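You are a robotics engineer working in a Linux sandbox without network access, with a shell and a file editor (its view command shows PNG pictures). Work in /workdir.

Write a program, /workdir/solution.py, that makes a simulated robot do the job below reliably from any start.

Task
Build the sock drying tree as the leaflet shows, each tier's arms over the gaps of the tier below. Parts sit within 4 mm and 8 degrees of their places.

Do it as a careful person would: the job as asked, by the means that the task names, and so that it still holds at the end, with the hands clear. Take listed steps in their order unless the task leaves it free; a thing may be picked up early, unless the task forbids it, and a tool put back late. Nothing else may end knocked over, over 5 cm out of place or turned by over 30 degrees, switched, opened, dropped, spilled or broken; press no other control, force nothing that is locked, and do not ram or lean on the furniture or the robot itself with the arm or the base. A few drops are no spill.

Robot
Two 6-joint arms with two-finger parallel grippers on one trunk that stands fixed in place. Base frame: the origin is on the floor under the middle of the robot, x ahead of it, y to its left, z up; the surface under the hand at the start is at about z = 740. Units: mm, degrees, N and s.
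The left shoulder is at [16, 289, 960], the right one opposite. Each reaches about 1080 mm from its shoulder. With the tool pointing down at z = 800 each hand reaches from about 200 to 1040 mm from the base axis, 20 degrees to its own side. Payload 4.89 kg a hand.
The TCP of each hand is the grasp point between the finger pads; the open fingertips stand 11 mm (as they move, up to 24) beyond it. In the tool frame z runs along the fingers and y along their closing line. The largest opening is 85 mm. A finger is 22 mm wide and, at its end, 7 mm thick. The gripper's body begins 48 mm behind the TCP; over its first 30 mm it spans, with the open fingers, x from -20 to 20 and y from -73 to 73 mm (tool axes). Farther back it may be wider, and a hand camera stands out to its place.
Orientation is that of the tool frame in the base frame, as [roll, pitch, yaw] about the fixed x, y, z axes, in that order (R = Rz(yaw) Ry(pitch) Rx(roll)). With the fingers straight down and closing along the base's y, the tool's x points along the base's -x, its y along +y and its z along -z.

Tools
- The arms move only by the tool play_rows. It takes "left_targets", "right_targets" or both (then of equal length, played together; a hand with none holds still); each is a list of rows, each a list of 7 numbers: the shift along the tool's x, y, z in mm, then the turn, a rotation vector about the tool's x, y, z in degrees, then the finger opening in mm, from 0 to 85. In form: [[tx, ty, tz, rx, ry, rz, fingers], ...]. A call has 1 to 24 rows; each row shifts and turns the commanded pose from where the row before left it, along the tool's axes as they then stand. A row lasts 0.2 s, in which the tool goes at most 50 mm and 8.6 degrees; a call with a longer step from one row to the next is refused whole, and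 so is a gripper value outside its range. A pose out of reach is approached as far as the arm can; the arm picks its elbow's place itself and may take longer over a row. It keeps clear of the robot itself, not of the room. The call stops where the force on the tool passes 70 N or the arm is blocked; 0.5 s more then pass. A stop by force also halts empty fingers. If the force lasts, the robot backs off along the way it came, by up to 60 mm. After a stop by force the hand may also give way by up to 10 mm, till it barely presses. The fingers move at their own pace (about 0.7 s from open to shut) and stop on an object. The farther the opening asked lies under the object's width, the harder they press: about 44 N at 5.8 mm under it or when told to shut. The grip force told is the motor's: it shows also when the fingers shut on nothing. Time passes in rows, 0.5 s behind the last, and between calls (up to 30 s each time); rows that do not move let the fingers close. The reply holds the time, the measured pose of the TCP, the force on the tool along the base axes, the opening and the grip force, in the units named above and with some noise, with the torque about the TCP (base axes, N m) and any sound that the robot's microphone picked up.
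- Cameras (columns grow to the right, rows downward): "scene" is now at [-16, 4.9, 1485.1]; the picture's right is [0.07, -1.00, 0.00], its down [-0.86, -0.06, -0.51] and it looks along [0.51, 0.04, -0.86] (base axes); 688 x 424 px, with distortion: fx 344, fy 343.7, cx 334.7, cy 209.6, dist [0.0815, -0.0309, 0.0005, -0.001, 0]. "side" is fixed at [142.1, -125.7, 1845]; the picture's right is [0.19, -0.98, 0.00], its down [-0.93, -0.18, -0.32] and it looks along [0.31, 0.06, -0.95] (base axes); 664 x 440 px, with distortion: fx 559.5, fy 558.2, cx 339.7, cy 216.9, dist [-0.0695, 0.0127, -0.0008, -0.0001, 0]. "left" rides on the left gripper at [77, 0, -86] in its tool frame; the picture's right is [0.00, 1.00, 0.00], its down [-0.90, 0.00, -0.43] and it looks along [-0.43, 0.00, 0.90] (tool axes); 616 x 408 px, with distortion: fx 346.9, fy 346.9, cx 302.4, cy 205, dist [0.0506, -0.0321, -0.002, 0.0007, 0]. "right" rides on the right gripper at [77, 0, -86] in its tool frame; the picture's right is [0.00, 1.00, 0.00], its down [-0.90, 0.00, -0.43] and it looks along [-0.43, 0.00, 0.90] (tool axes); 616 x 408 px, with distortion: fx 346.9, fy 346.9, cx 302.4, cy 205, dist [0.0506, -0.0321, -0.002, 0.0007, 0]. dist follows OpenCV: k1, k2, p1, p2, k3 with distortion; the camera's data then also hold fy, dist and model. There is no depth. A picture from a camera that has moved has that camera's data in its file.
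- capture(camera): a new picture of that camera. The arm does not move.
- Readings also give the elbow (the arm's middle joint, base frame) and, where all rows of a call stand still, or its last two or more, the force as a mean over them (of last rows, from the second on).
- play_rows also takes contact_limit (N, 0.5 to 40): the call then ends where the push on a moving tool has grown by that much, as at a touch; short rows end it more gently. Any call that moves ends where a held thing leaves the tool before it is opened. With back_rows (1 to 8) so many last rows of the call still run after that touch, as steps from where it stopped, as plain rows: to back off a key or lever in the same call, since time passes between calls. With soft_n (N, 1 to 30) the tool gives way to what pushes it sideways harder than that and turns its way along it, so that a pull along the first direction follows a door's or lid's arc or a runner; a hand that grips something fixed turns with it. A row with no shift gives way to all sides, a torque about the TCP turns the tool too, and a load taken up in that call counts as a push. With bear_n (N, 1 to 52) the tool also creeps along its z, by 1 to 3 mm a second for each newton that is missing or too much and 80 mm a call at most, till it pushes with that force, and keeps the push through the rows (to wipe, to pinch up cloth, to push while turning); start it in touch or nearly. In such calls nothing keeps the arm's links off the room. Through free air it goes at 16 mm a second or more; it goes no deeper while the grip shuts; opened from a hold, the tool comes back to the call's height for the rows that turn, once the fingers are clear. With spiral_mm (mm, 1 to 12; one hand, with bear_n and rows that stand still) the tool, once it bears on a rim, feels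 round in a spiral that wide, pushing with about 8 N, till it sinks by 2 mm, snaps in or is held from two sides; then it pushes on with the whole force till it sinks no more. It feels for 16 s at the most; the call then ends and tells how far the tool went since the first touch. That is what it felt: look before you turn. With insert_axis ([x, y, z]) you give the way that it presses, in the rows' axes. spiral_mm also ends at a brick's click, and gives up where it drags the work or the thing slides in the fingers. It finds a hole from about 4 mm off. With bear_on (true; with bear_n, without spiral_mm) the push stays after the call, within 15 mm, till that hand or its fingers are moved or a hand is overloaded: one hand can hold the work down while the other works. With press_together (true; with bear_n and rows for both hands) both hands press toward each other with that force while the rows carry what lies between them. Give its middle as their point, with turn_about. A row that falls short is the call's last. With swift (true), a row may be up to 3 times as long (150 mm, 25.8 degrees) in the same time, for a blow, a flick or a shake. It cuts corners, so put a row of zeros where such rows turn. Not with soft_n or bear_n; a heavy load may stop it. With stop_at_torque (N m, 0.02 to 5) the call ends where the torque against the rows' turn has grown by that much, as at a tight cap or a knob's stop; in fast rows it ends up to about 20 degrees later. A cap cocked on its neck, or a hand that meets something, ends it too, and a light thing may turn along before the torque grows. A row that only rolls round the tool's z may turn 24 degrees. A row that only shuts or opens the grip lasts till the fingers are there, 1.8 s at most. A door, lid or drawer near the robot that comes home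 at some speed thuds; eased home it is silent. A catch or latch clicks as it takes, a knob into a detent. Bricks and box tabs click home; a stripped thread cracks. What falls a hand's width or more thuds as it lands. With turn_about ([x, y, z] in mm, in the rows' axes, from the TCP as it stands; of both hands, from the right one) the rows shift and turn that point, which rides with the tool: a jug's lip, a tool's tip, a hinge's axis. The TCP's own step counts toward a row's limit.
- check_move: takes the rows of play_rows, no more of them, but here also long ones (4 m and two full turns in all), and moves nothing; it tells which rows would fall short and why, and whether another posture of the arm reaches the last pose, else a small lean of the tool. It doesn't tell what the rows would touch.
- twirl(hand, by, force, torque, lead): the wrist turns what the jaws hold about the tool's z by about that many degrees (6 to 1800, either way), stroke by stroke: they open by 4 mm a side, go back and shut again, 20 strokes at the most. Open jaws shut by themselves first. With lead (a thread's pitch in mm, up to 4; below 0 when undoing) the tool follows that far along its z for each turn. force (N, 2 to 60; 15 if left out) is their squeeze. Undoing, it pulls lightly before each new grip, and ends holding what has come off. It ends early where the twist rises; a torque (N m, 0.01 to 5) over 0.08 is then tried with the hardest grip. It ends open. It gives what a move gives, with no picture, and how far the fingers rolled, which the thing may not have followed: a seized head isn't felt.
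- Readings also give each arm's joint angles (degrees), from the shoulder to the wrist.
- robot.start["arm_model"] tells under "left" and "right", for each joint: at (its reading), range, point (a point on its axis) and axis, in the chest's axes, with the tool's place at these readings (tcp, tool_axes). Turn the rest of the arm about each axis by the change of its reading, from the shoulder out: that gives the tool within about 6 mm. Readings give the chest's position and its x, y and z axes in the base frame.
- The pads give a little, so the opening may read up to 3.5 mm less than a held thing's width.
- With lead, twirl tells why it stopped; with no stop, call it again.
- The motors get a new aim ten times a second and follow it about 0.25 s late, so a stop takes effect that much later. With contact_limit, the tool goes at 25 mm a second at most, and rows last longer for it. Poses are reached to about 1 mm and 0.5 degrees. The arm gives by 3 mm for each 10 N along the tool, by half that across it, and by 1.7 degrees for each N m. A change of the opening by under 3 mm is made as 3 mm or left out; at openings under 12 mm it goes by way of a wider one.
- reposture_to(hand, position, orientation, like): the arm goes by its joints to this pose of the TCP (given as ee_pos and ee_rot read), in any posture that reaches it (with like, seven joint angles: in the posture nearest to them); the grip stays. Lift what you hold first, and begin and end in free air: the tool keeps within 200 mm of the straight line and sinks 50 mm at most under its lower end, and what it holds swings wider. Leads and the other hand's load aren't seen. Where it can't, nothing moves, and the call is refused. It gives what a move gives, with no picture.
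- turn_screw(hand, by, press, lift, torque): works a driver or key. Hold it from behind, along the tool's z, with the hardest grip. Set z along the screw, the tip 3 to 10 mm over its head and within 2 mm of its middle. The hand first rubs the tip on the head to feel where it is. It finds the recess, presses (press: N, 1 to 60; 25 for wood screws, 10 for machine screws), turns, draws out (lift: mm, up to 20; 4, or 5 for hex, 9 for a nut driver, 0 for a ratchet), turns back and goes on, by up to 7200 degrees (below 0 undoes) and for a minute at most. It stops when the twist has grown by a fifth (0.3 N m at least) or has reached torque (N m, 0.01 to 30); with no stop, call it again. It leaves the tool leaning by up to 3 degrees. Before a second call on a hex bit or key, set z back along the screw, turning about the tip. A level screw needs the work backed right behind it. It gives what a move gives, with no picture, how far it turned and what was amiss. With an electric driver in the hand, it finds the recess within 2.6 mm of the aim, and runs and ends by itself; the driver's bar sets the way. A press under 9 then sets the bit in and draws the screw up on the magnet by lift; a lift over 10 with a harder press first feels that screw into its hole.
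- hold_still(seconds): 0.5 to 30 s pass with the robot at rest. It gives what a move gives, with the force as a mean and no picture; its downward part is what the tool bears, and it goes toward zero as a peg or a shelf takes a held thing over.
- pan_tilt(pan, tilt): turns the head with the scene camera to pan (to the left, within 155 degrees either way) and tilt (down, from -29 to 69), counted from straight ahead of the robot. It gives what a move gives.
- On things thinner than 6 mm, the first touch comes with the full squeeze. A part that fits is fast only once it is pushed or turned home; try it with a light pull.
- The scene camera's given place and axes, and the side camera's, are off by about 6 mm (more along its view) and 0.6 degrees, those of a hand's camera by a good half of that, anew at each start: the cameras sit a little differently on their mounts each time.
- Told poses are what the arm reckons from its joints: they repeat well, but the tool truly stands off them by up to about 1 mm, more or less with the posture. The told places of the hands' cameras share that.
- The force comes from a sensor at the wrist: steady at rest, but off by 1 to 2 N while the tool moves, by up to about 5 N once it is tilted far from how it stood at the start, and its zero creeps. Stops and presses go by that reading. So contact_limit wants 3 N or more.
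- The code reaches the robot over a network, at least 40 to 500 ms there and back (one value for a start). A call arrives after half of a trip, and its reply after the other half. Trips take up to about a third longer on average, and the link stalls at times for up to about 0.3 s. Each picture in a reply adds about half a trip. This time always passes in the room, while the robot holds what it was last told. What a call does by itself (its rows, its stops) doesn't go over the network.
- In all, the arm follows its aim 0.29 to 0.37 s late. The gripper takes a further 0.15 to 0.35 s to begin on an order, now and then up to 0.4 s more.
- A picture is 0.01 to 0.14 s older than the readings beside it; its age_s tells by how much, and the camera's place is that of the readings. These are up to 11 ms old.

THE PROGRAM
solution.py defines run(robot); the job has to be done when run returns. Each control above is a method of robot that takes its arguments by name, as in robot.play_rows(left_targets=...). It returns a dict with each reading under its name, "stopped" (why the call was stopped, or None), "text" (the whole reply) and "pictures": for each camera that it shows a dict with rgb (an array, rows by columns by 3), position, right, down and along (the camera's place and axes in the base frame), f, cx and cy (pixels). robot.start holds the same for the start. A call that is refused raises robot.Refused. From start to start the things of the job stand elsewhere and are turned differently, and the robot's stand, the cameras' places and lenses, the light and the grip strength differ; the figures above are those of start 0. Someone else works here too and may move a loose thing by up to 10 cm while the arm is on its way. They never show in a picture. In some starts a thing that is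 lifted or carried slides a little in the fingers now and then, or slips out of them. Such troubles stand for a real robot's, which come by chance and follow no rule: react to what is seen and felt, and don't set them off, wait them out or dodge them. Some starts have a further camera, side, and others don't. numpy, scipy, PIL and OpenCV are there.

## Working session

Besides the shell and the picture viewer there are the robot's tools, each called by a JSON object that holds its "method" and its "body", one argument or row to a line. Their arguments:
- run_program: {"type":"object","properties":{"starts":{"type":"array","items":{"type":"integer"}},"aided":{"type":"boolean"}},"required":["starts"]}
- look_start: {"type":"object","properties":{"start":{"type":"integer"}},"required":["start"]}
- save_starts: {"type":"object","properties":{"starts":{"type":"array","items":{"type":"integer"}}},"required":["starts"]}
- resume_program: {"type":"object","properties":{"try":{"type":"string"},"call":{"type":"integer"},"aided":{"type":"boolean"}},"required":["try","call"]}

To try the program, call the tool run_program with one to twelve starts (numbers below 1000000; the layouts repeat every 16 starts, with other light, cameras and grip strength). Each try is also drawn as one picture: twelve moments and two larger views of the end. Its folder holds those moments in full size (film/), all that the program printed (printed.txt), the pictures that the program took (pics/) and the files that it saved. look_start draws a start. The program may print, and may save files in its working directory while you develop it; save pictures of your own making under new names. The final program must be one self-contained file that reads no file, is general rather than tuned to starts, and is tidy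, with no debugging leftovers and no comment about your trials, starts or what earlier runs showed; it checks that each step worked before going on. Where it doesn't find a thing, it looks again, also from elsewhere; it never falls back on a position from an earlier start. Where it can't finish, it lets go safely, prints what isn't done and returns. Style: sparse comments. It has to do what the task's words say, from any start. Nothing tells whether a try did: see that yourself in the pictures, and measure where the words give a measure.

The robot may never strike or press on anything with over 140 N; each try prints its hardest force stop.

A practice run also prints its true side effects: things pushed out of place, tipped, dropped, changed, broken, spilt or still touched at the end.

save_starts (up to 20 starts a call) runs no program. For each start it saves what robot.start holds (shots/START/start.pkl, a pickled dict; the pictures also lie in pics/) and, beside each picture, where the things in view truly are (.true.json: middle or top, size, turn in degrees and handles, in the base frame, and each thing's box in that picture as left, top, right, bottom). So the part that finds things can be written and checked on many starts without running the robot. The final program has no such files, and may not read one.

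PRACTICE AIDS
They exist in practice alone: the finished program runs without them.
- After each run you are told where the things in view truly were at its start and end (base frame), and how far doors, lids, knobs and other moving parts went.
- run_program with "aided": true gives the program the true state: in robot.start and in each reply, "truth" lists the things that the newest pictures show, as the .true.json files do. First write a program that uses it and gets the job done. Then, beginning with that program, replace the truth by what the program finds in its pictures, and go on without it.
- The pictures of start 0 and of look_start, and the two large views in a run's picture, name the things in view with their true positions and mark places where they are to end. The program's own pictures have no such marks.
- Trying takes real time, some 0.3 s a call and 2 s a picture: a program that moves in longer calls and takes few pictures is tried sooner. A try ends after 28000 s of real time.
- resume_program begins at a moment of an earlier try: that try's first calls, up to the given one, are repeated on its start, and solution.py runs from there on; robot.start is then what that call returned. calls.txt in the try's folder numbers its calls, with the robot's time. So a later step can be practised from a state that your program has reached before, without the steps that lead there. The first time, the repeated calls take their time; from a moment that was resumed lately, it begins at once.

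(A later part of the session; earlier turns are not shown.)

```bash
cd /workdir/dev; cat dbg.py x_fault.py x_f1.py mock.py mock2.py rev.py build.sh
```

```text
# ================================================================ DEV ONLY
import pickle as _pk, time as _tm
np.set_printoptions(precision=2, suppress=True, linewidth=200)
_LOG = []
_F = open('log.txt', 'w')
_print = print
def print(*a, **k):
    _print(*a, file=_F, flush=True)
    if not str(a[0]).startswith(('  ', '>')): _print(*a, '@%d' % _STATE['calls'])
_STATE = {'t': 0, 'calls': 0}
_refine, _run = refine, run


_confirm = Job.confirm
def _conf(self, step, spread):
    seats = self.seats(step); part = _confirm(self, step, spread); e = inverse(min(seats, key=lambda T: twist(T, part.pose))) @ part.pose
    print('   seat', step[0].name, '%.2f' % part.fit, e[:3, 3].round(1), round(angle_between(e[:3, 2], Z), 1)); return part
Job.confirm = _conf


def refine(views, guesses, standing=(), **kw):
    import sys
    before = [g.pose for g in guesses]
    out = _refine(views, guesses, standing, **kw)
    who = sys._getframe(1).f_code.co_name
    if who == 'best_fit': who = sys._getframe(2).f_code.co_name
    _LOG.append(dict(who=who, t=_STATE['t'], kw=kw, standing=[(s.name, T) for s, T in standing],
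                     views=[dict(told=v.told, pose=v.pose, fitted=v.fitted, screens=[(b.boxes, T) for b, T in v.screens], balance=v.bal, sig=v.sig) for v in views],
                     guesses=[dict(name=g.shape.name, pose=g.pose, before=b, prior=g.prior, about=g.about, spread=g.spread, fit=g.fit, support=g.support) for g, b in zip(guesses, before)]))
    print('   fit#%d %s' % (len(_LOG) - 1, who), ' | '.join('%s %.2f/%d %s d%s' % (g.shape.name, g.fit, g.support, g.pose[:3, 3].round(1).tolist(), g.drift().round(1).tolist()) for g in guesses),
          ('mount %s %s' % (out[:3, 3], rotvec(out[:3, :3]))) if 'mount_slack' in kw else '')
    return out


_vinit = View.__init__
def _view_init(self, picture, mount=np.eye(4), balance=(1, 1, 1), screens=()):
    _vinit(self, picture, mount, balance, screens); self.bal = balance; self.sig = int(picture['rgb'][::7, ::11].astype(int).sum())
View.__init__ = _view_init


def _trace(cls, name):
    f = getattr(cls, name)
    def g(self, *a, **k):
        def s(x):
            if isinstance(x, tuple): return '/'.join(s(y) for y in x)
            return getattr(x, 'name', None) or (str(x) if isinstance(x, (int, float, str)) else '.')
        print('>', name, *[s(x) for x in a], 't=%.0f call=%d cpu=%.0f' % (_STATE['t'], _STATE['calls'], _tm.process_time()))
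        try:
            return f(self, *a, **k)
        except Trouble as e:
            print('  !!', name, e); raise
    setattr(cls, name, g)


for _n in _TRACED.split():
    if hasattr(Job, _n): _trace(Job, _n)
_play = Hand.play
def _hplay(self, path, **o):
    goal = path[-1]
    r = _play(self, path, **o)
    print('   play', self.name[0], len(path), o or '', self.pose[:3, 3], 'e', (self.pose[:3, 3] - goal[:3, 3]).round(1), '%.1f' % twist(self.pose, goal), 'F', self.force.round(1), 'w', self.width, r or '')
    return r
Hand.play = _hplay


class _Robot:
    def __init__(self, r): self._r = r; self.start = r.start; self.Refused = r.Refused
    def __getattr__(self, n):
        f = getattr(self._r, n)
        def g(**k):
            _STATE['calls'] += 1
            r = f(**k)
            _STATE['t'] = r.get('time_s', _STATE['t'])
            if n == 'check_move' and 'short' in r['text']: print('   check:', r['text'][:230])
            extra = [l for l in r['text'].split('\n') if n != 'check_move' and n != 'capture' and not l.startswith(('left_', 'right_', 'chest', 'head', 'time', 'left joints', 'right joints'))]
            if extra: print('   extra:', extra)
            return r
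        return g


def run(robot):
    try:
        _run(_Robot(robot))
    finally:
        _pk.dump(_LOG, open('fits.pkl', 'wb'))
        print('END t=%.0f calls=%d cpu=%.0f' % (_STATE['t'], _STATE['calls'], _tm.process_time()))

# ---- fault injection: opens the fingers somewhere between the lift and the socket
_FA = {'plan': None, 'n': 0, 'armed': None, 'rng': None}
_STEPS_HIT = None
def _truth_dump(robot, near):
    r = robot._r.capture(camera='scene')
    for t in r.get('truth', []):
        c = np.array(t['centre'])
        odd = (t['name'] == 'wooden arm' and not (abs(c[2] - 762) < 2 and t['tilt'] == 90) and not (c[2] > 830 and 44 < t['tilt'] < 51)) or (t['name'] in ('tree stem', 'wooden finial') and t['tilt'] > 5)
        if odd: print('  TRUE', t['name'], t['centre'], t['yaw'], t['tilt'])
_follow0, _add0, _carry0 = Hand.follow, Job.add, Job.carry
def _add1(self, step):
    if _FA['plan'] is None:
        rng = _FA['rng'] = np.random.default_rng(int(self.robot.start['pictures']['scene']['rgb'].sum()) + _SEED)
        _FA['plan'] = _PLAN(rng)
    k = len(self.tree) - 1
    _FA['armed'] = (_FA['rng'].uniform() if k in _FA['plan'] else None); _FA['k'] = k
    if k > max(_FA['plan'] | _FA.setdefault('done', set()) | {-1}) and _STOP_EARLY: raise SystemExit
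    return _add0(self, step)
Job.add = _add1
def _follow1(self, path):
    import sys
    who = sys._getframe(1).f_code.co_name; u = _FA['armed']
    if u is not None and self.load and ((who == 'pick' and u < 0.3) or (who == 'carry' and u >= 0.3)):
        s = 0.5 + u / 0.6 if who == 'pick' else (u - 0.3) / 0.7
        _FA['armed'] = None; _FA['plan'].discard(_FA['k']); _FA['done'].add(_FA['k'])
        self.play(path[:max(1, int(round(s * len(path))))] )
        self.grip(self.width + 22); self.grip(0.0)
        print('INJECTED drop of', self.load.shape.name, 'step', _FA['k'], 'at', self.pose[:3, 3].round(0))
        _truth_dump(self.robot, self.pose[:3, 3])
        self.check_load()
    return _follow0(self, path)
Hand.follow = _follow1
_run1 = run
def run(robot):
    try: _run1(robot)
    except SystemExit: print('INJECTION test done')
_SEED=1; _STOP_EARLY=True
def _PLAN(rng): return {0, 1, 3, 4}
"""kinematic-only test of the planner: mock.py "[(layout,yaw,dx,dy),..]" """
import sys,pickle,json,time
src=''.join(open('/workdir/dev/%s.py'%f).read() for f in ('a_vision','b_find','c_motion','d_task'))
exec(src)
np.set_printoptions(precision=1,suppress=True,linewidth=200)
def pic(f):
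    d=json.load(open(f[:-4]+'.json')); d['rgb']=cv2.imread(f)[:,:,::-1].copy(); return d
class R:
    Refused=KeyError
    def __init__(s,n): s.start=pickle.load(open('/workdir/shots/%d/start.pkl'%n,'rb'))
def play(self,path,**o):
    self.pose=self.aim=path[-1]; self.width=max(self.opening,self.load.width if self.load else 0)
    j=self.solve(self.pose); self.joints=self.joints if j is None else j
Hand.play=play
Hand.can_follow=lambda self,path: True
def setup(n,yaw,dx=0,dy=0):
    job=Job(R(n)); th=json.load(open('/workdir/shots/%d/pics/000_scene.true.json'%n))['things']
    th+=[t for t in json.load(open('/workdir/shots/%d/pics/000_left.true.json'%n))['things'] if 'stem' in t['name'] and not any(np.allclose(t['centre'],u['centre'],atol=3) for u in th)]
    f=[t for t in th if 'foot' in t['name']][0]
    foot=pose((*f['centre'][:2],776))@turn(Z,f['yaw']+yaw); job.tree=[(FOOT,shifted(foot,(dx,dy,0)))]
    job.right.wall=table_edge(View(pic('/workdir/shots/%d/pics/000_scene.png'%n)),740,foot[:3,3])+25
    job.keep_out=[(LEAFLET,spot_leaflet(View(pic('/workdir/shots/%d/pics/000_scene.png'%n)),740,foot[:3,3]))]
    for t in th:
        c=np.array(t['centre'])
        if t['name']=='wooden arm': d=-heading(wrap(t['yaw'],180)+90); job.loose[ARM].append(frame(c-42*d,d,Z))
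        if t['name']=='tree stem': job.loose[STEM].append(pose((*c[:2],763))@turn(Z,t['yaw']))
        if 'finial' in t['name']: job.loose[FINIAL].append(pose((*c[:2],757)))
    job.loose[ARM].sort(key=lambda T:-T[0,3]); job.loose[STEM].sort(key=lambda T:T[0,3])
    for h in job.hands: job.park(h)
    job.fit_top=lambda *a:None; job.look=lambda h:True
    def pick(hand,shape,part,grasp):
        hand.play([grasp]); hand.opening=0; hand.load=Load(shape,part,grasp,THICKNESS[shape]); hand.play([raised(grasp,70)])
        job.loose[shape]=[T for T in job.loose[shape] if T is not part]; job.vacant[shape].append(part)
    job.pick=pick
    return job
def do(job,step):
    hand,berth=job.fetch(step)
    if berth is None: raise Trouble('NOBERTH')
    job.carry(hand,step,berth); g=hand.load.grip; tool=hand.pose
    hand.play([job.before_socket(hand,step,0)]); part=hand.pose@g; job.let_go(hand,THICKNESS[step[0]]+16); job.tree.append((step[0],part))
    return ' %s%d%s'%(hand.name[0] if (hand.name=='left')==(step[0] is ARM) else '',round(angle_between(g[:3,2],-Z)),'f' if g[0,2]>.1 else '')+('r%d'%np.degrees(np.arcsin(tool[2,1])) if abs(tool[2,1])>.02 else '')
def one(a):
    job=setup(*a); s='%s x%d gap %d '%(a,job.foot[0],-apply(inverse(job.keep_out[0][1]),job.foot)[0]); t=time.process_time()
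    try:
      for h in job.hands:
        s+=' cal%d'%sum(bool(job.overlook(h,job.foot,r,(a,a+15,a-15),(e,e+12,e+24))) for a,e,r in CALIBRATION_VIEWS); job.park(h)
      for step in STEPS:
        if not job.loose[step[0]]: s+=' (none)'; break
        s+=do(job,step)
    except Trouble as e: s+=' TROUBLE %s'%e
    return s+' cpu %.0f'%(time.process_time()-t)
if __name__=='__main__':
    from multiprocessing import Pool
    cv2.setNumThreads(1)
    with Pool(2) as p:
        for s in p.imap(one,eval(sys.argv[1])): print(s,flush=True)
import sys
exec(open('/workdir/dev/mock.py').read().split("if __name__")[0])
import copy as cp
def stray(job,shape,tilt,rng,dish=False):
    for _ in range(1000):
        p=job.foot+((rng.uniform(-130,130),rng.uniform(-260,30) if shape is ARM else rng.uniform(60,330),0) if not dish else 70*heading(rng.uniform(0,360)))
        T=pose(p)@turn(Z,rng.uniform(0,360))@turn(Y,tilt)@turn(Z,60)@pose(-MIDDLE[shape]*Z)
        T=raised(T,740+(11 if dish else 0)-lowest(shape,T)); pts=apply(T,shape.edges[::5,0])
        if not any(s.contains(apply(inverse(P),pts),-1 if dish else 1).any() for s,P in job.tree[dish:]+job.keep_out) and (dish or np.linalg.norm((pts-job.foot)[:,:2],axis=1).min()>92) and np.linalg.norm((pts-job.foot)[:,:2],axis=1).min()>21: return T
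def two(a):
    n,k,tilt,dish=a; rng=np.random.default_rng(n*100+k); job=setup(n,0); step=STEPS[k]; shape=step[0]
    for st in STEPS[:k]: do(job,st)
    job.vacant[shape].append(job.loose[shape][0]); out='%s %s:'%(a,shape.name); t=time.process_time()
    for i in range(8):
        job.loose[shape]=[stray(job,shape,tilt,rng,dish)]
        pl=next(job.plans(step),None)
        if pl is None: out+=' NONE'; continue
        hand,part,grasp,berth=pl; g=inverse(grasp)@part
        out+=' %s%s%d/%.0f'%('' if berth is not None else 'LAY',hand.name[0],round(angle_between(g[:3,2],-Z)),np.linalg.norm(apply(g,HOLD_AT[shape]*Z)))
    return out+' cpu %.0f'%(time.process_time()-t)
if __name__=='__main__':
    from multiprocessing import Pool
    cv2.setNumThreads(1)
    with Pool(2) as p:
        for s in p.imap(two,eval(sys.argv[1])): print(s,flush=True)
"""rev.py RUN fit# ... : overlays of logged fits -> /tmp/v.png"""
from tools import *
import os
SH={s.name:s for s in (FOOT,STEM,ARM,FINIAL,CUP,SOCKET)}
def rundir(r): a,_,b=str(r).partition('/'); return sorted(glob.glob('/workdir/runs/%03d_start%s'%(int(a),b or '*')))[0]
_c={}
def load(r):
    if r not in _c:
        D=rundir(r); L=pickle.load(open(D+'/fits.pkl','rb'))
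        P=[(f[:-5]+'.png',json.load(open(f))) for f in sorted(glob.glob(D+'/pics/*.json')) if not f.endswith('true.json')]
        _c[r]=(L,[(f,d) for f,d in P if 'position' in d])
    return _c[r]
def views_of(r,n):
    L,P=load(r); e=L[n]; out=[]
    for v in e['views']:
        c=[(f,d) for f,d in P if np.allclose(d['position'],v['told'][:3,3],atol=.02)]
        if 'sig' in v and len(c)>1: c=[min(c,key=lambda x:abs(int(cv2.imread(x[0])[::7,::11].astype(int).sum())-v['sig']))]
        w=View(pic(c[0][0]),balance=v['balance'],screens=[(Boxes(b),T) for b,T in v['screens']]); w.pose=v['pose']; w.fitted=v['fitted']; w.file=c[0][0]
        out.append(w)
    return e,out
if __name__=='__main__':
    ims=[]; out=int(os.environ.get('S',480))
    for a in sys.argv[2:]:
        e,V=views_of(sys.argv[1],int(a))
        for v in V:
            ims.append(overlay(v,[(SH[g['name']],g['pose']) for g in e['guesses']],[(SH[n],T) for n,T in e['standing']],half=float(os.environ['H']) if 'H' in os.environ else None,out=out,
              label='#%s %s '%(a,os.path.basename(v.file))+' '.join('%.2f'%g['fit'] for g in e['guesses'])))
    grid(ims,min(len(ims),int(os.environ.get('C',2))))
#!/bin/bash
# build.sh [final] [extra file]
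cd /workdir/dev
cat a_vision.py b_find.py c_motion.py d_task.py > ../solution.py
if [ "$1" != final ]; then
  echo "_TRACED='prepare calibrate find_foot find inspect pick watch carry insert let_go lay_back confirm add recover locate_tree'" >> ../solution.py
  cat dbg.py $1 >> ../solution.py
fi
python3 -c "import ast;ast.parse(open('/workdir/solution.py').read())"
```

```bash
cd /workdir/dev; sed -n 310,345p d_task.py; cat ed.py; ls /workdir/runs | tail -30; for s in 1006 1001 37 35; do echo == $s; grep -n "INJECTED\|TRUE\|Setback\|Stopped" /workdir/runs/027_start$s/log.txt | cut -c1-150 | head -60; done
```

```text
    def plans(self, step):
        """Hand, part, grasp and the tool pose before the socket. Last come grasps that only serve to
        lay a stray part back."""
        shape = step[0]
        for direct in (True, False):
            for part in list(self.loose[shape]):
                for hand in self.hands_for(part[:3, 3]):
                    for grasp in self.grasps(hand, shape, part):
                        if not self.can_grasp(hand, shape, part, grasp):
                            continue
                        load = Load(shape, part, grasp, THICKNESS[shape])
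                        berth = next(self.berths(hand, step, load, 16) if direct else self.lay_bys(hand, load), None)
                        if berth is not None:
                            yield hand, part, grasp, berth if direct else None

    def pick(self, hand, shape, part, grasp):
        others = [T for T in self.loose[shape] if T is not part]
        self.loose[shape] = []
        seen = self.finder.again(self.look(hand), shape, part)
        if seen is None:
            raise Trouble(f'the {shape.name} is not where it was')
        grasp = seen @ inverse(part) @ grasp
        way = upward(grasp)
        hand.follow(line(hand.aim, shifted(grasp, 50 * way), 15)
                    + line(shifted(grasp, 50 * way), shifted(grasp, 26 * way), 12))
        if hand.play(line(hand.aim, grasp, 3) + [grasp], contact_limit=8):
            if distance(hand.pose, grasp) > 5:
                self.back_off(hand, 50)
                raise Trouble(f'the fingers met something beside the {shape.name}')
            hand.play([shifted(hand.aim, way)] * 2)
        hand.grip(0.0)
        if abs(hand.width - THICKNESS[shape]) > 3.5:
            hand.grip(OPENING[shape])
            self.back_off(hand, 50)
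            raise Trouble(f'the fingers missed the {shape.name}')
def sub(f,a,b):
    s=open(f).read(); assert s.count(a)==1,(f,a,s.count(a)); open(f,'w').write(s.replace(a,b))
016_start19
016_start20
016_start23
016_start25
016_start28
016_start30
017_start32
017_start33
017_start34
017_start35
017_start36
017_start37
017_start38
017_start39
017_start40
017_start41
017_start42
017_start43
018_start40
019_start40
020_start40
021_start40
022_start40
023_start40
027_start1001
027_start1002
027_start1004
027_start1006
027_start35
027_start37
== 1006
125:INJECTED drop of stem step 0 at [358. 329. 896.]
128:Setback: the stem slipped out.
276:INJECTED drop of arm step 1 at [552.   3. 951.]
277:  TRUE wooden arm [549.0, -71.0, 748.0] 81.0 89
280:Setback: the arm slipped out.
364:Setback: the arm is out of reach.
425:Setback: the arm is out of reach.
518:Setback: the arm is out of reach.
583:Setback: the arm is out of reach.
628:Setback: the arm is out of reach.
704:Setback: the arm is out of reach.
764:Setback: the arm is out of reach.
819:Setback: the arm is out of reach.
887:Setback: the arm is out of reach.
888:Stopped after too many setbacks. Not fitted: arm, arm, arm, stem, arm, arm, arm, stem, arm, arm, arm, finial.
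== 1001
128:INJECTED drop of stem step 0 at [387. 223. 896.]
131:Setback: the stem slipped out.
281:INJECTED drop of arm step 1 at [ 589. -153.  915.]
282:  TRUE wooden arm [590.0, -11.0, 748.0] 119.0 89
285:Setback: the arm slipped out.
430:INJECTED drop of arm step 3 at [ 492. -238.  794.]
431:  TRUE wooden arm [590.0, -11.0, 748.0] 119.0 89
434:Setback: the arm slipped out.
556:INJECTED drop of stem step 4 at [441. 372. 920.]
557:  TRUE wooden arm [590.0, -11.0, 748.0] 119.0 89
560:Setback: the stem slipped out.
== 37
129:INJECTED drop of stem step 0 at [457.   9. 895.]
130:  TRUE tree stem [403.0, 76.0, 770.0] -9.0 66
133:Setback: the stem slipped out.
208:Setback: the tree is not where it was.
318:INJECTED drop of arm step 1 at [ 607. -275.  917.]
319:  TRUE wooden arm [616.0, -250.0, 758.0] 45.0 99
322:Setback: the arm slipped out.
494:INJECTED drop of arm step 3 at [ 464. -160.  900.]
495:  TRUE wooden arm [446.0, -165.0, 760.0] -121.0 101
498:Setback: the arm slipped out.
638:INJECTED drop of stem step 4 at [493.  86. 968.]
639:  TRUE tree stem [494.0, -14.0, 764.0] 32.0 113
642:Setback: the stem slipped out.
== 35
126:Setback: the stem slipped out.
179:INJECTED drop of stem step 0 at [438.   4. 884.]
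182:Setback: the stem slipped out.
305:INJECTED drop of arm step 1 at [ 565. -158.  915.]
306:  TRUE wooden arm [486.0, -89.0, 753.0] -44.0 84
309:Setback: the arm slipped out.
445:INJECTED drop of arm step 3 at [393. -94. 916.]
446:  TRUE wooden arm [384.0, -136.0, 758.0] -28.0 95
447:  TRUE wooden arm [487.0, -89.0, 753.0] -43.0 84
450:Setback: the arm slipped out.
538:Setback: the fingers met something beside the arm.
612:Setback: the fingers met something beside the arm.
688:Setback: the fingers met something beside the arm.
785:Setback: the fingers met something beside the arm.
908:Setback: the stem slipped out.
960:INJECTED drop of stem step 4 at [ 439.  324. 1004.]
961:  TRUE wooden arm [487.0, -88.0, 753.0] -43.0 84
964:Setback: the stem slipped out.
```

```bash
cd /workdir/dev; sed -n 280,366p /workdir/runs/027_start1006/log.txt | cut -c1-200 | grep -v "play" | tail -40; echo; sed -n 285,345p /workdir/runs/027_start1001/log.txt | cut -c1-170 | grep -v "play" | tail -50
```

```text
   fit#218 fit arm 0.79/180 [515.3, -255.1, 763.0] d[-0.8, -2.8, 0.5, -0.1, 1.3, -0.4] 
   fit#219 fit arm 0.37/138 [515.5, -255.2, 763.1] d[0.1, 0.2, -0.1, -0.0, 0.0, -0.0] 
   fit#220 fit arm 0.98/50 [514.0, -172.1, 763.1] d[0.0, 0.0, 0.9, 0.0, -0.0, -0.0] 
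   fit#221 fit arm 0.98/165 [514.0, -172.3, 763.1] d[0.0, -0.3, -0.1, -0.1, -0.0, 0.0] 
   fit#222 fit arm 0.41/178 [713.7, -137.6, 760.3] d[-0.5, -0.5, 0.2, 1.1, 0.6, -0.5] 
   fit#223 fit arm 0.27/184 [709.4, -134.6, 760.9] d[-2.7, 2.0, 4.4, 1.4, 0.4, -0.7] 
   fit#224 fit arm 0.43/170 [720.8, -138.5, 752.6] d[0.2, 1.2, -1.8, 1.4, 1.2, -0.4] 
   fit#225 fit arm 0.31/183 [731.2, -136.2, 736.7] d[-2.8, 1.8, -4.5, 23.2, -4.8, -0.1] 
   fit#226 fit arm 0.38/183 [703.8, -133.7, 772.0] d[-0.0, -0.2, -0.5, -1.8, 4.5, 0.2] 
   fit#227 fit arm 0.32/198 [718.1, -130.2, 751.6] d[-3.7, -1.5, -1.4, 31.1, -7.0, -0.0] 
   fit#228 fit arm 0.48/232 [451.0, -230.9, 757.1] d[-1.3, 1.9, 0.9, 4.9, 3.7, -1.1] 
   fit#229 fit arm 0.69/214 [451.0, -231.8, 763.3] d[-1.4, -0.1, 2.3, -0.4, 3.5, -1.3] 
   fit#230 fit arm 0.44/136 [451.4, -256.4, 763.5] d[0.0, 0.0, -24.6, 0.0, 0.0, -0.0] 
   fit#231 fit arm 0.94/48 [450.0, -173.2, 762.9] d[-0.0, -0.0, 25.3, 0.0, -0.0, 0.0] 
   fit#232 fit arm 0.98/163 [450.0, -173.3, 763.2] d[-0.0, -0.2, 0.1, 0.0, -0.0, -0.0] 
   fit#233 fit arm 0.43/152 [757.5, -137.3, 762.4] d[-0.3, -1.6, 2.2, 1.4, 0.1, 0.2] 
   fit#234 fit arm 0.45/144 [763.8, -135.8, 760.1] d[3.4, 0.9, -3.3, 1.0, -0.3, 0.2] 
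   fit#235 fit arm 0.42/152 [762.3, -139.2, 756.3] d[-0.6, -0.8, 2.6, 1.1, -0.0, 0.0] 
   fit#236 fit arm 0.45/144 [765.0, -134.5, 755.0] d[-0.5, 1.4, 1.6, 5.9, -4.2, 0.4] 
   fit#237 fit arm 0.34/154 [747.8, -132.4, 770.5] d[-1.0, -0.3, 1.9, 1.7, 1.2, 0.1] 
   fit#238 fit arm 0.40/172 [750.6, -131.9, 757.1] d[-1.9, -2.7, -2.4, 15.4, 9.3, 0.0] 
   fit#239 fit arm 0.64/116 [688.4, -109.2, 755.8] d[-4.0, -0.8, -1.5, 0.3, -3.0, -0.2] 
   fit#240 fit arm 0.42/106 [694.2, -106.7, 765.6] d[4.0, -2.2, -1.6, -0.7, 3.6, 0.0] 
   fit#241 fit arm 0.56/25 [709.8, -105.0, 756.9] d[0.0, 0.0, 21.8, 0.0, -0.0, -0.0] 
   fit#242 fit arm 0.19/61 [758.4, -95.6, 759.3] d[0.0, -0.1, 12.7, 0.0, 0.0, 0.0] 
   fit#243 fit arm 0.63/96 [708.4, -106.4, 755.7] d[-2.1, -0.7, -0.1, 0.4, -0.3, 0.4] 
   fit#244 fit arm 0.55/112 [698.1, -110.0, 750.7] d[-0.5, -0.0, -3.9, -0.5, -2.0, -0.1] 
   fit#245 fit arm 0.64/134 [695.5, -105.8, 758.4] d[-3.2, -0.5, -3.1, -4.0, 11.3, -0.0] 
   fit#246 fit arm 0.43/30 [706.7, -105.2, 756.5] d[0.1, 0.1, 11.4, 0.0, -0.0, 0.0] 
   fit#247 fit arm 0.33/86 [788.9, -100.3, 741.9] d[-0.0, 0.0, -11.0, -0.0, 0.0, -0.0] 
   fit#248 fit arm 0.65/121 [705.7, -105.9, 755.2] d[-1.6, -0.0, -0.1, 0.3, -0.4, 0.2] 
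   fit#249 fit arm 0.61/108 [683.8, -106.7, 762.4] d[-1.0, -0.3, -4.4, 1.4, -7.5, -0.2] 
   fit#250 fit arm 0.52/147 [682.5, -93.7, 783.2] d[-1.4, -0.9, -1.4, -9.3, 22.3, -0.1] 
   fit#251 fit arm 0.56/25 [704.2, -101.8, 765.0] d[0.0, -0.0, 21.1, 0.0, -0.0, 0.0] 
   fit#252 fit arm 0.28/72 [749.7, -90.9, 770.5] d[-0.1, 0.1, 15.8, -0.0, -0.0, -0.0] 
   fit#253 fit arm 0.63/90 [702.7, -103.0, 763.6] d[-2.2, -0.5, -0.2, 0.3, -0.2, 0.2] 
  !! add the arm is out of reach
Setback: the arm is out of reach.
> recover t=334 call=148 cpu=89
> locate_tree right t=352 call=150 cpu=89

> find_foot right . t=268 call=139 cpu=66
   fit#189 fit_foot foot 0.35/160 [510.0, 49.8, 776.4] d[-3.0, 0.8, -0.0, 0.0, 0.0, -0.0] 
   fit#190 fit_foot foot 0.88/171 [505.3, 51.4, 779.7] d[0.2, 0.0, -0.1, -0.0, 0.0, -0.0] 
   fit#191 fit_foot socket 0.11/15 [505.2, 51.5, 779.7] d[-0.0, 0.0, -0.0, -0.0, -0.0, 0.0] 
   fit#192 fit_foot socket 0.07/15 [505.3, 51.5, 779.8] d[0.0, 0.1, 0.0, 0.0, -0.0, -1.6] 
   fit#193 fit_foot socket 0.07/16 [505.3, 51.4, 779.8] d[0.0, -0.0, 0.0, -0.0, 0.0, 0.5] 
   fit#194 fit_foot socket 0.07/15 [505.2, 51.4, 779.7] d[-0.0, -0.0, -0.0, -0.0, 0.0, 0.3] 
   fit#195 locate_tree stem 0.87/312 [505.3, 51.3, 777.4] d[0.1, -0.2, 0.4, 0.1, 0.1, 29.9] 
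   fit#196 locate_tree stem 0.87/312 [505.3, 51.3, 777.4] d[0.0, -0.2, 0.4, 0.1, 0.0, 14.9] 
   fit#197 locate_tree stem 0.87/313 [505.2, 51.3, 777.4] d[0.0, -0.2, 0.4, 0.1, -0.0, -0.1] 
   fit#198 locate_tree stem 0.87/313 [505.2, 51.3, 777.4] d[-0.0, -0.2, 0.4, 0.1, -0.0, -15.1] 
   fit#199 locate_tree stem 0.87/313 [505.2, 51.3, 777.4] d[-0.0, -0.1, 0.4, 0.1, -0.1, -30.1] 
> add arm/0 t=273 call=142 cpu=70
> find arm t=273 call=142 cpu=70
> inspect arm . t=280 call=145 cpu=72
   fit#200 fit arm 0.76/291 [494.4, -269.1, 761.1] d[-0.2, 1.7, 1.1, -0.0, -0.1, -0.1] 
   fit#201 fit arm 0.77/291 [494.2, -268.9, 760.8] d[-0.4, 2.0, 0.7, -0.1, -0.0, -0.1] 
   fit#202 fit arm 0.42/160 [494.1, -269.0, 760.8] d[0.0, -0.1, -0.1, 0.0, -0.0, 0.0] 
   fit#203 fit arm 0.95/162 [482.7, -186.6, 760.6] d[0.0, -0.0, 0.9, -0.0, 0.0, -0.0] 
   fit#204 fit arm 0.96/289 [482.8, -186.6, 760.9] d[0.1, -0.1, 0.3, -0.0, -0.0, 0.0] 
   fit#205 fit arm 0.78/289 [559.6, -262.3, 759.4] d[-1.1, 0.9, -0.7, -0.1, -0.2, -0.1] 
   fit#206 fit arm 0.80/289 [559.4, -260.0, 760.9] d[-0.9, 2.8, 1.3, 0.1, 0.0, -0.1] 
   fit#207 fit arm 0.47/162 [559.3, -259.9, 761.0] d[0.2, -0.1, 0.1, 0.0, 0.0, -0.0] 
   fit#208 fit arm 0.92/160 [547.9, -177.6, 761.0] d[0.0, 0.0, 0.8, -0.0, 0.0, 0.0] 
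   fit#209 fit arm 0.97/291 [547.9, -177.6, 761.0] d[0.0, -0.0, 0.0, -0.1, -0.1, 0.0] 
   fit#210 fit arm 0.79/289 [527.6, -264.8, 761.2] d[-0.8, 1.9, 1.6, 0.3, 0.0, -0.1] 
   fit#211 fit arm 0.80/289 [527.4, -264.5, 760.8] d[-1.0, 2.3, 1.1, 0.1, 0.2, -0.1] 
   fit#212 fit arm 0.45/161 [527.4, -264.4, 760.9] d[0.1, -0.0, 0.1, 0.0, 0.0, -0.0] 
   fit#213 fit arm 0.96/160 [516.0, -182.1, 761.0] d[0.0, 0.1, 0.8, 0.0, 0.0, -0.0] 
   fit#214 fit arm 0.97/291 [515.9, -182.1, 760.9] d[0.0, 0.0, -0.0, -0.1, 0.0, 0.0] 
   fit#215 fit arm 0.78/290 [463.1, -273.4, 760.3] d[0.5, 1.5, 0.4, 0.1, 0.1, -0.1] 
   fit#216 fit arm 0.79/290 [463.1, -273.4, 760.3] d[0.5, 1.6, 0.4, 0.1, 0.2, -0.1] 
   fit#217 fit arm 0.41/160 [463.0, -273.4, 760.4] d[0.1, -0.0, 0.0, 0.0, 0.0, -0.0] 
   fit#218 fit arm 0.96/164 [451.8, -191.0, 760.5] d[0.1, -0.1, 0.8, 0.0, 0.0, -0.0] 
   fit#219 fit arm 0.96/290 [451.9, -191.0, 760.8] d[0.1, -0.2, 0.4, -0.2, -0.0, 0.0] 
   fit#220 fit arm 0.67/293 [553.4, -31.5, 755.0] d[0.6, 0.1, -5.8, -1.0, -2.0, -0.9] 
   fit#221 fit arm 0.82/279 [552.9, -28.8, 746.3] d[-2.2, -1.3, -13.8, -0.7, -2.6, -0.9] 
   fit#222 fit arm 0.63/180 [552.7, -29.0, 746.3] d[0.0, 0.1, -0.2, -0.0, 0.0, -0.0] 
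   fit#223 fit arm 0.43/123 [627.1, 7.4, 748.5] d[0.0, 0.2, 1.4, 0.0, -0.0, -0.0] 
   fit#224 fit arm 0.82/278 [552.8, -28.7, 745.9] d[-0.1, 0.1, -0.5, 0.0, -0.0, -0.0] 
   fit#225 fit arm 0.38/290 [710.4, -99.2, 761.0] d[-0.4, -1.0, 2.2, -0.6, -1.2, -0.3] 
   fit#226 fit arm 0.30/288 [709.8, -94.2, 763.3] d[-0.2, 3.6, 2.8, -1.9, -1.1, -0.7] 
   fit#227 fit arm 0.34/292 [718.0, -97.0, 756.2] d[1.2, 0.0, 0.9, -0.5, 0.3, -0.0] 
   fit#228 fit arm 0.32/294 [717.9, -91.4, 759.4] d[0.6, 3.1, -1.0, -6.4, 3.5, -0.1] 
   fit#229 fit arm 0.32/290 [702.7, -102.2, 770.4] d[-0.3, -0.9, 0.9, 0.0, -0.3, -0.0] 
   fit#230 fit arm 0.32/301 [702.3, -91.6, 787.8] d[1.6, 1.4, 2.2, -21.4, 11.4, -0.2] 
   fit#231 fit arm 0.30/305 [750.1, -96.4, 757.4] d[0.3, -2.0, -1.7, 2.5, 0.1, 0.2] 
   fit#232 fit arm 0.27/301 [737.0, -95.8, 767.4] d[-3.8, 1.3, 11.9, -0.4, 0.4, 0.2] 
   fit#233 fit arm 0.31/303 [754.3, -95.4, 752.5] d[0.3, -2.6, 0.2, 2.7, -0.3, 0.3] 
   fit#234 fit arm 0.28/302 [742.4, -88.1, 763.6] d[-2.6, -0.4, -0.3, -20.2, -2.2, -0.0] 
```

```bash
cd /workdir/dev; cat tools.py | head -60; grep -n "^>" /workdir/runs/027_start1006/log.txt | sed -n 1,50p | cut -c1-100; sed -n 280,330p /workdir/runs/027_start1006/log.txt | cut -c1-170 | grep -v "play" | head -40
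```

```text
import sys,pickle,json,time,glob
sys.path.insert(0,'/workdir/dev')
from a_vision import *
np.set_printoptions(precision=2,suppress=True,linewidth=170)
def pic(f):
    if f.endswith('.pkl'): return pickle.load(open(f,'rb'))
    d=json.load(open(f[:-4]+'.json')); d['rgb']=cv2.imread(f)[:,:,::-1].copy(); return d
def overlay(view,items,standing=(),half=None,out=420,label=''):
    keep=view.pose; view.pose=getattr(view,'fitted',keep)
    uv=[view.pixels(view.outline(s,T,[o for o in items if o[1] is not T]+list(standing))[0]) for s,T in items]
    view.pose=keep
    a=np.vstack(uv)
    if len(a)==0: a=np.array([[0,0],view.size])
    c=(a.max(0)+a.min(0))/2; half=half or (a.max(0)-a.min(0)).max()/2+15; sc=out/2/half
    M=np.array([[-sc,0,(c[0]+half)*sc],[0,-sc,(c[1]+half)*sc]])
    im=cv2.warpAffine(np.uint8(255*np.clip(view.rgb[:,:,::-1]/255,0,1)**.8),M,(out,out),flags=cv2.INTER_CUBIC)
    for u,col in zip(uv,[(0,0,255),(255,0,255),(255,128,0)]*9):
        for p in u@M[:,:2].T+M[:,2]: cv2.circle(im,(int(p[0]*16),int(p[1]*16)),12,col,-1,cv2.LINE_AA,4)
    cv2.putText(im,label,(3,14),0,.45,(0,255,255),1)
    return im
def grid(ims,cols,f='/tmp/v.png'):
    ims=list(ims)
    while len(ims)%cols: ims.append(ims[0]*0)
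    cv2.imwrite(f,np.vstack([np.hstack(ims[i:i+cols]) for i in range(0,len(ims),cols)]))
def desc(T): return '%s yaw %.1f z %s'%(T[:3,3].round(2),bearing(T[:3,0]),T[:3,2].round(3).tolist())
exec(open('/workdir/dev/b_find.py').read())
1:> prepare t=0 call=0 cpu=1
4:> find_foot right . t=6 call=5 cpu=1
12:> calibrate right . t=11 call=8 cpu=2
54:> calibrate left . t=45 call=25 cpu=9
96:> add stem/. t=79 call=43 cpu=17
97:> find stem t=79 call=43 cpu=17
98:> inspect stem . t=79 call=44 cpu=17
114:> watch right stem/. . t=103 call=52 cpu=26
116:> pick left stem . . t=108 call=54 cpu=26
129:> recover t=123 call=61 cpu=27
132:> locate_tree right t=131 call=65 cpu=27
135:> find_foot right . t=139 call=70 cpu=27
143:> add stem/. t=145 call=73 cpu=28
144:> find stem t=145 call=73 cpu=28
146:> inspect stem . t=151 call=76 cpu=28
180:> watch right stem/. . t=183 call=84 cpu=45
182:> pick left stem . . t=187 call=86 cpu=45
189:> carry left stem/. . t=198 call=91 cpu=46
192:> insert left stem/. t=203 call=94 cpu=46
197:> let_go left 44.0 t=211 call=97 cpu=48
200:> confirm stem/. 0.5/0.5/4/1.5/1.5/2 t=215 call=99 cpu=48
205:> add arm/0 t=215 call=101 cpu=50
206:> find arm t=215 call=101 cpu=50
209:> inspect arm . t=227 call=106 cpu=53
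258:> watch left arm/0 . t=261 call=115 cpu=66
260:> pick right arm . . t=267 call=117 cpu=66
270:> carry right arm/0 . t=278 call=122 cpu=67
281:> recover t=288 call=127 cpu=67
284:> locate_tree right t=296 call=131 cpu=67
287:> find_foot right . t=305 call=136 cpu=67
300:> add arm/0 t=311 call=139 cpu=71
301:> find arm t=311 call=139 cpu=71
303:> inspect arm . t=319 call=142 cpu=73
365:> recover t=334 call=148 cpu=89
366:> locate_tree right t=352 call=150 cpu=89
368:> find_foot right . t=358 call=153 cpu=89
381:> add arm/0 t=363 call=156 cpu=93
382:> find arm t=363 call=156 cpu=93
385:> inspect arm . t=373 call=160 cpu=96
426:> recover t=387 call=166 cpu=109
427:> locate_tree right t=403 call=168 cpu=109
429:> find_foot right . t=409 call=171 cpu=109
442:> add arm/0 t=414 call=174 cpu=112
443:> find arm t=414 call=174 cpu=112
445:> inspect arm . t=422 call=177 cpu=115
519:> recover t=436 call=183 cpu=134
520:> locate_tree right t=458 call=185 cpu=134
522:> find_foot right . t=464 call=188 cpu=134
535:> add arm/0 t=469 call=191 cpu=137
536:> find arm t=469 call=191 cpu=137
Setback: the arm slipped out.
> recover t=288 call=127 cpu=67
> locate_tree right t=296 call=131 cpu=67
> find_foot right . t=305 call=136 cpu=67
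   fit#186 fit_foot foot 0.37/161 [489.0, 82.4, 777.0] d[-3.0, 0.4, -0.1, -0.0, 0.0, -0.0] 
   fit#187 fit_foot foot 0.93/163 [484.8, 83.4, 779.1] d[0.1, -0.1, -0.1, 0.0, 0.0, -0.0] 
   fit#188 fit_foot socket 0.00/0 [484.8, 83.4, 779.1] d[0.0, 0.0, 0.0, 0.0, 0.0, 0.0] 
   fit#189 fit_foot socket 0.00/0 [484.8, 83.4, 779.1] d[0.0, 0.0, 0.0, 0.0, 0.0, 0.0] 
   fit#190 fit_foot socket 0.00/0 [484.8, 83.4, 779.1] d[0.0, 0.0, 0.0, 0.0, 0.0, 0.0] 
   fit#191 fit_foot socket 0.00/0 [484.8, 83.4, 779.1] d[0.0, 0.0, 0.0, 0.0, 0.0, 0.0] 
   fit#192 locate_tree stem 0.87/313 [484.7, 83.4, 777.5] d[-0.0, -0.0, 0.3, -0.2, 0.0, 29.9] 
   fit#193 locate_tree stem 0.87/312 [484.7, 83.4, 777.5] d[-0.0, -0.0, 0.3, -0.2, 0.0, 14.9] 
   fit#194 locate_tree stem 0.87/312 [484.7, 83.5, 777.5] d[-0.1, 0.0, 0.3, -0.2, -0.0, -0.1] 
   fit#195 locate_tree stem 0.87/312 [484.7, 83.5, 777.5] d[-0.1, 0.0, 0.3, -0.2, -0.0, -15.1] 
   fit#196 locate_tree stem 0.87/312 [484.7, 83.5, 777.5] d[-0.1, 0.0, 0.3, -0.2, -0.0, -30.1] 
> add arm/0 t=311 call=139 cpu=71
> find arm t=311 call=139 cpu=71
> inspect arm . t=319 call=142 cpu=73
   fit#197 fit arm 0.48/293 [582.4, -74.9, 760.0] d[1.4, -0.5, -0.3, 0.6, 1.7, 0.2] 
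   fit#198 fit arm 0.68/291 [584.1, -77.8, 754.3] d[0.2, -1.0, -11.4, -1.4, -4.5, -0.4] 
   fit#199 fit arm 0.36/164 [588.2, -78.4, 754.6] d[0.0, 0.0, -4.1, -0.0, 0.0, -0.0] 
   fit#200 fit arm 0.55/164 [506.4, -64.5, 747.8] d[0.0, -0.2, 4.9, 0.0, -0.0, -0.0] 
   fit#201 fit arm 0.77/291 [506.3, -64.1, 748.9] d[0.3, 0.2, 0.5, 0.3, 1.0, 0.1] 
   fit#202 fit arm 0.67/291 [585.4, -77.4, 752.5] d[1.7, -0.9, -3.6, 0.9, -0.3, -0.1] 
   fit#203 fit arm 0.70/291 [588.0, -79.1, 746.7] d[2.5, -0.9, -10.8, 0.1, -1.1, -0.1] 
   fit#204 fit arm 0.37/166 [588.0, -79.0, 746.7] d[0.1, 0.1, 0.1, 0.0, 0.0, 0.0] 
   fit#205 fit arm 0.75/165 [506.1, -64.9, 745.3] d[0.2, -0.2, 0.9, -0.0, 0.0, -0.0] 
   fit#206 fit arm 0.76/291 [506.3, -64.4, 746.8] d[0.6, 0.2, 1.0, 0.3, 0.8, 0.2] 
   fit#207 fit arm 0.74/175 [548.2, -249.8, 764.1] d[-1.2, -0.5, 3.2, -0.7, 1.3, -0.4] 
   fit#208 fit arm 0.77/169 [548.5, -254.4, 762.8] d[-1.9, -3.7, -0.1, -0.1, 1.3, -0.4] 
   fit#209 fit arm 0.33/142 [548.6, -254.9, 762.8] d[-0.0, 0.1, -0.5, -0.0, -0.0, 0.0] 
   fit#210 fit arm 0.88/49 [547.2, -171.6, 762.8] d[-0.0, -0.0, 1.2, -0.0, -0.0, -0.0] 
   fit#211 fit arm 0.97/155 [547.2, -171.8, 762.8] d[-0.1, -0.3, 0.1, -0.4, 0.1, -0.0] 
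   fit#212 fit arm 0.75/200 [483.3, -251.0, 763.3] d[-0.9, -1.1, 1.8, -0.3, 1.2, -0.4] 
   fit#213 fit arm 0.79/191 [483.3, -255.7, 763.1] d[-1.1, -4.7, -1.2, -0.4, 1.2, -0.4] 
   fit#214 fit arm 0.44/140 [483.2, -255.8, 763.1] d[0.0, -0.1, -0.1, 0.0, 0.0, 0.0] 
   fit#215 fit arm 0.94/49 [481.9, -172.9, 762.6] d[0.0, -0.0, 1.2, 0.0, -0.0, 0.0] 
   fit#216 fit arm 0.96/178 [481.9, -173.0, 762.8] d[-0.0, -0.1, 0.0, 0.1, 0.0, -0.0] 
   fit#217 fit arm 0.79/180 [515.3, -255.1, 763.0] d[-0.8, -2.8, 0.5, -0.1, 1.3, -0.4] 
   fit#218 fit arm 0.79/180 [515.3, -255.1, 763.0] d[-0.8, -2.8, 0.5, -0.1, 1.3, -0.4] 
```

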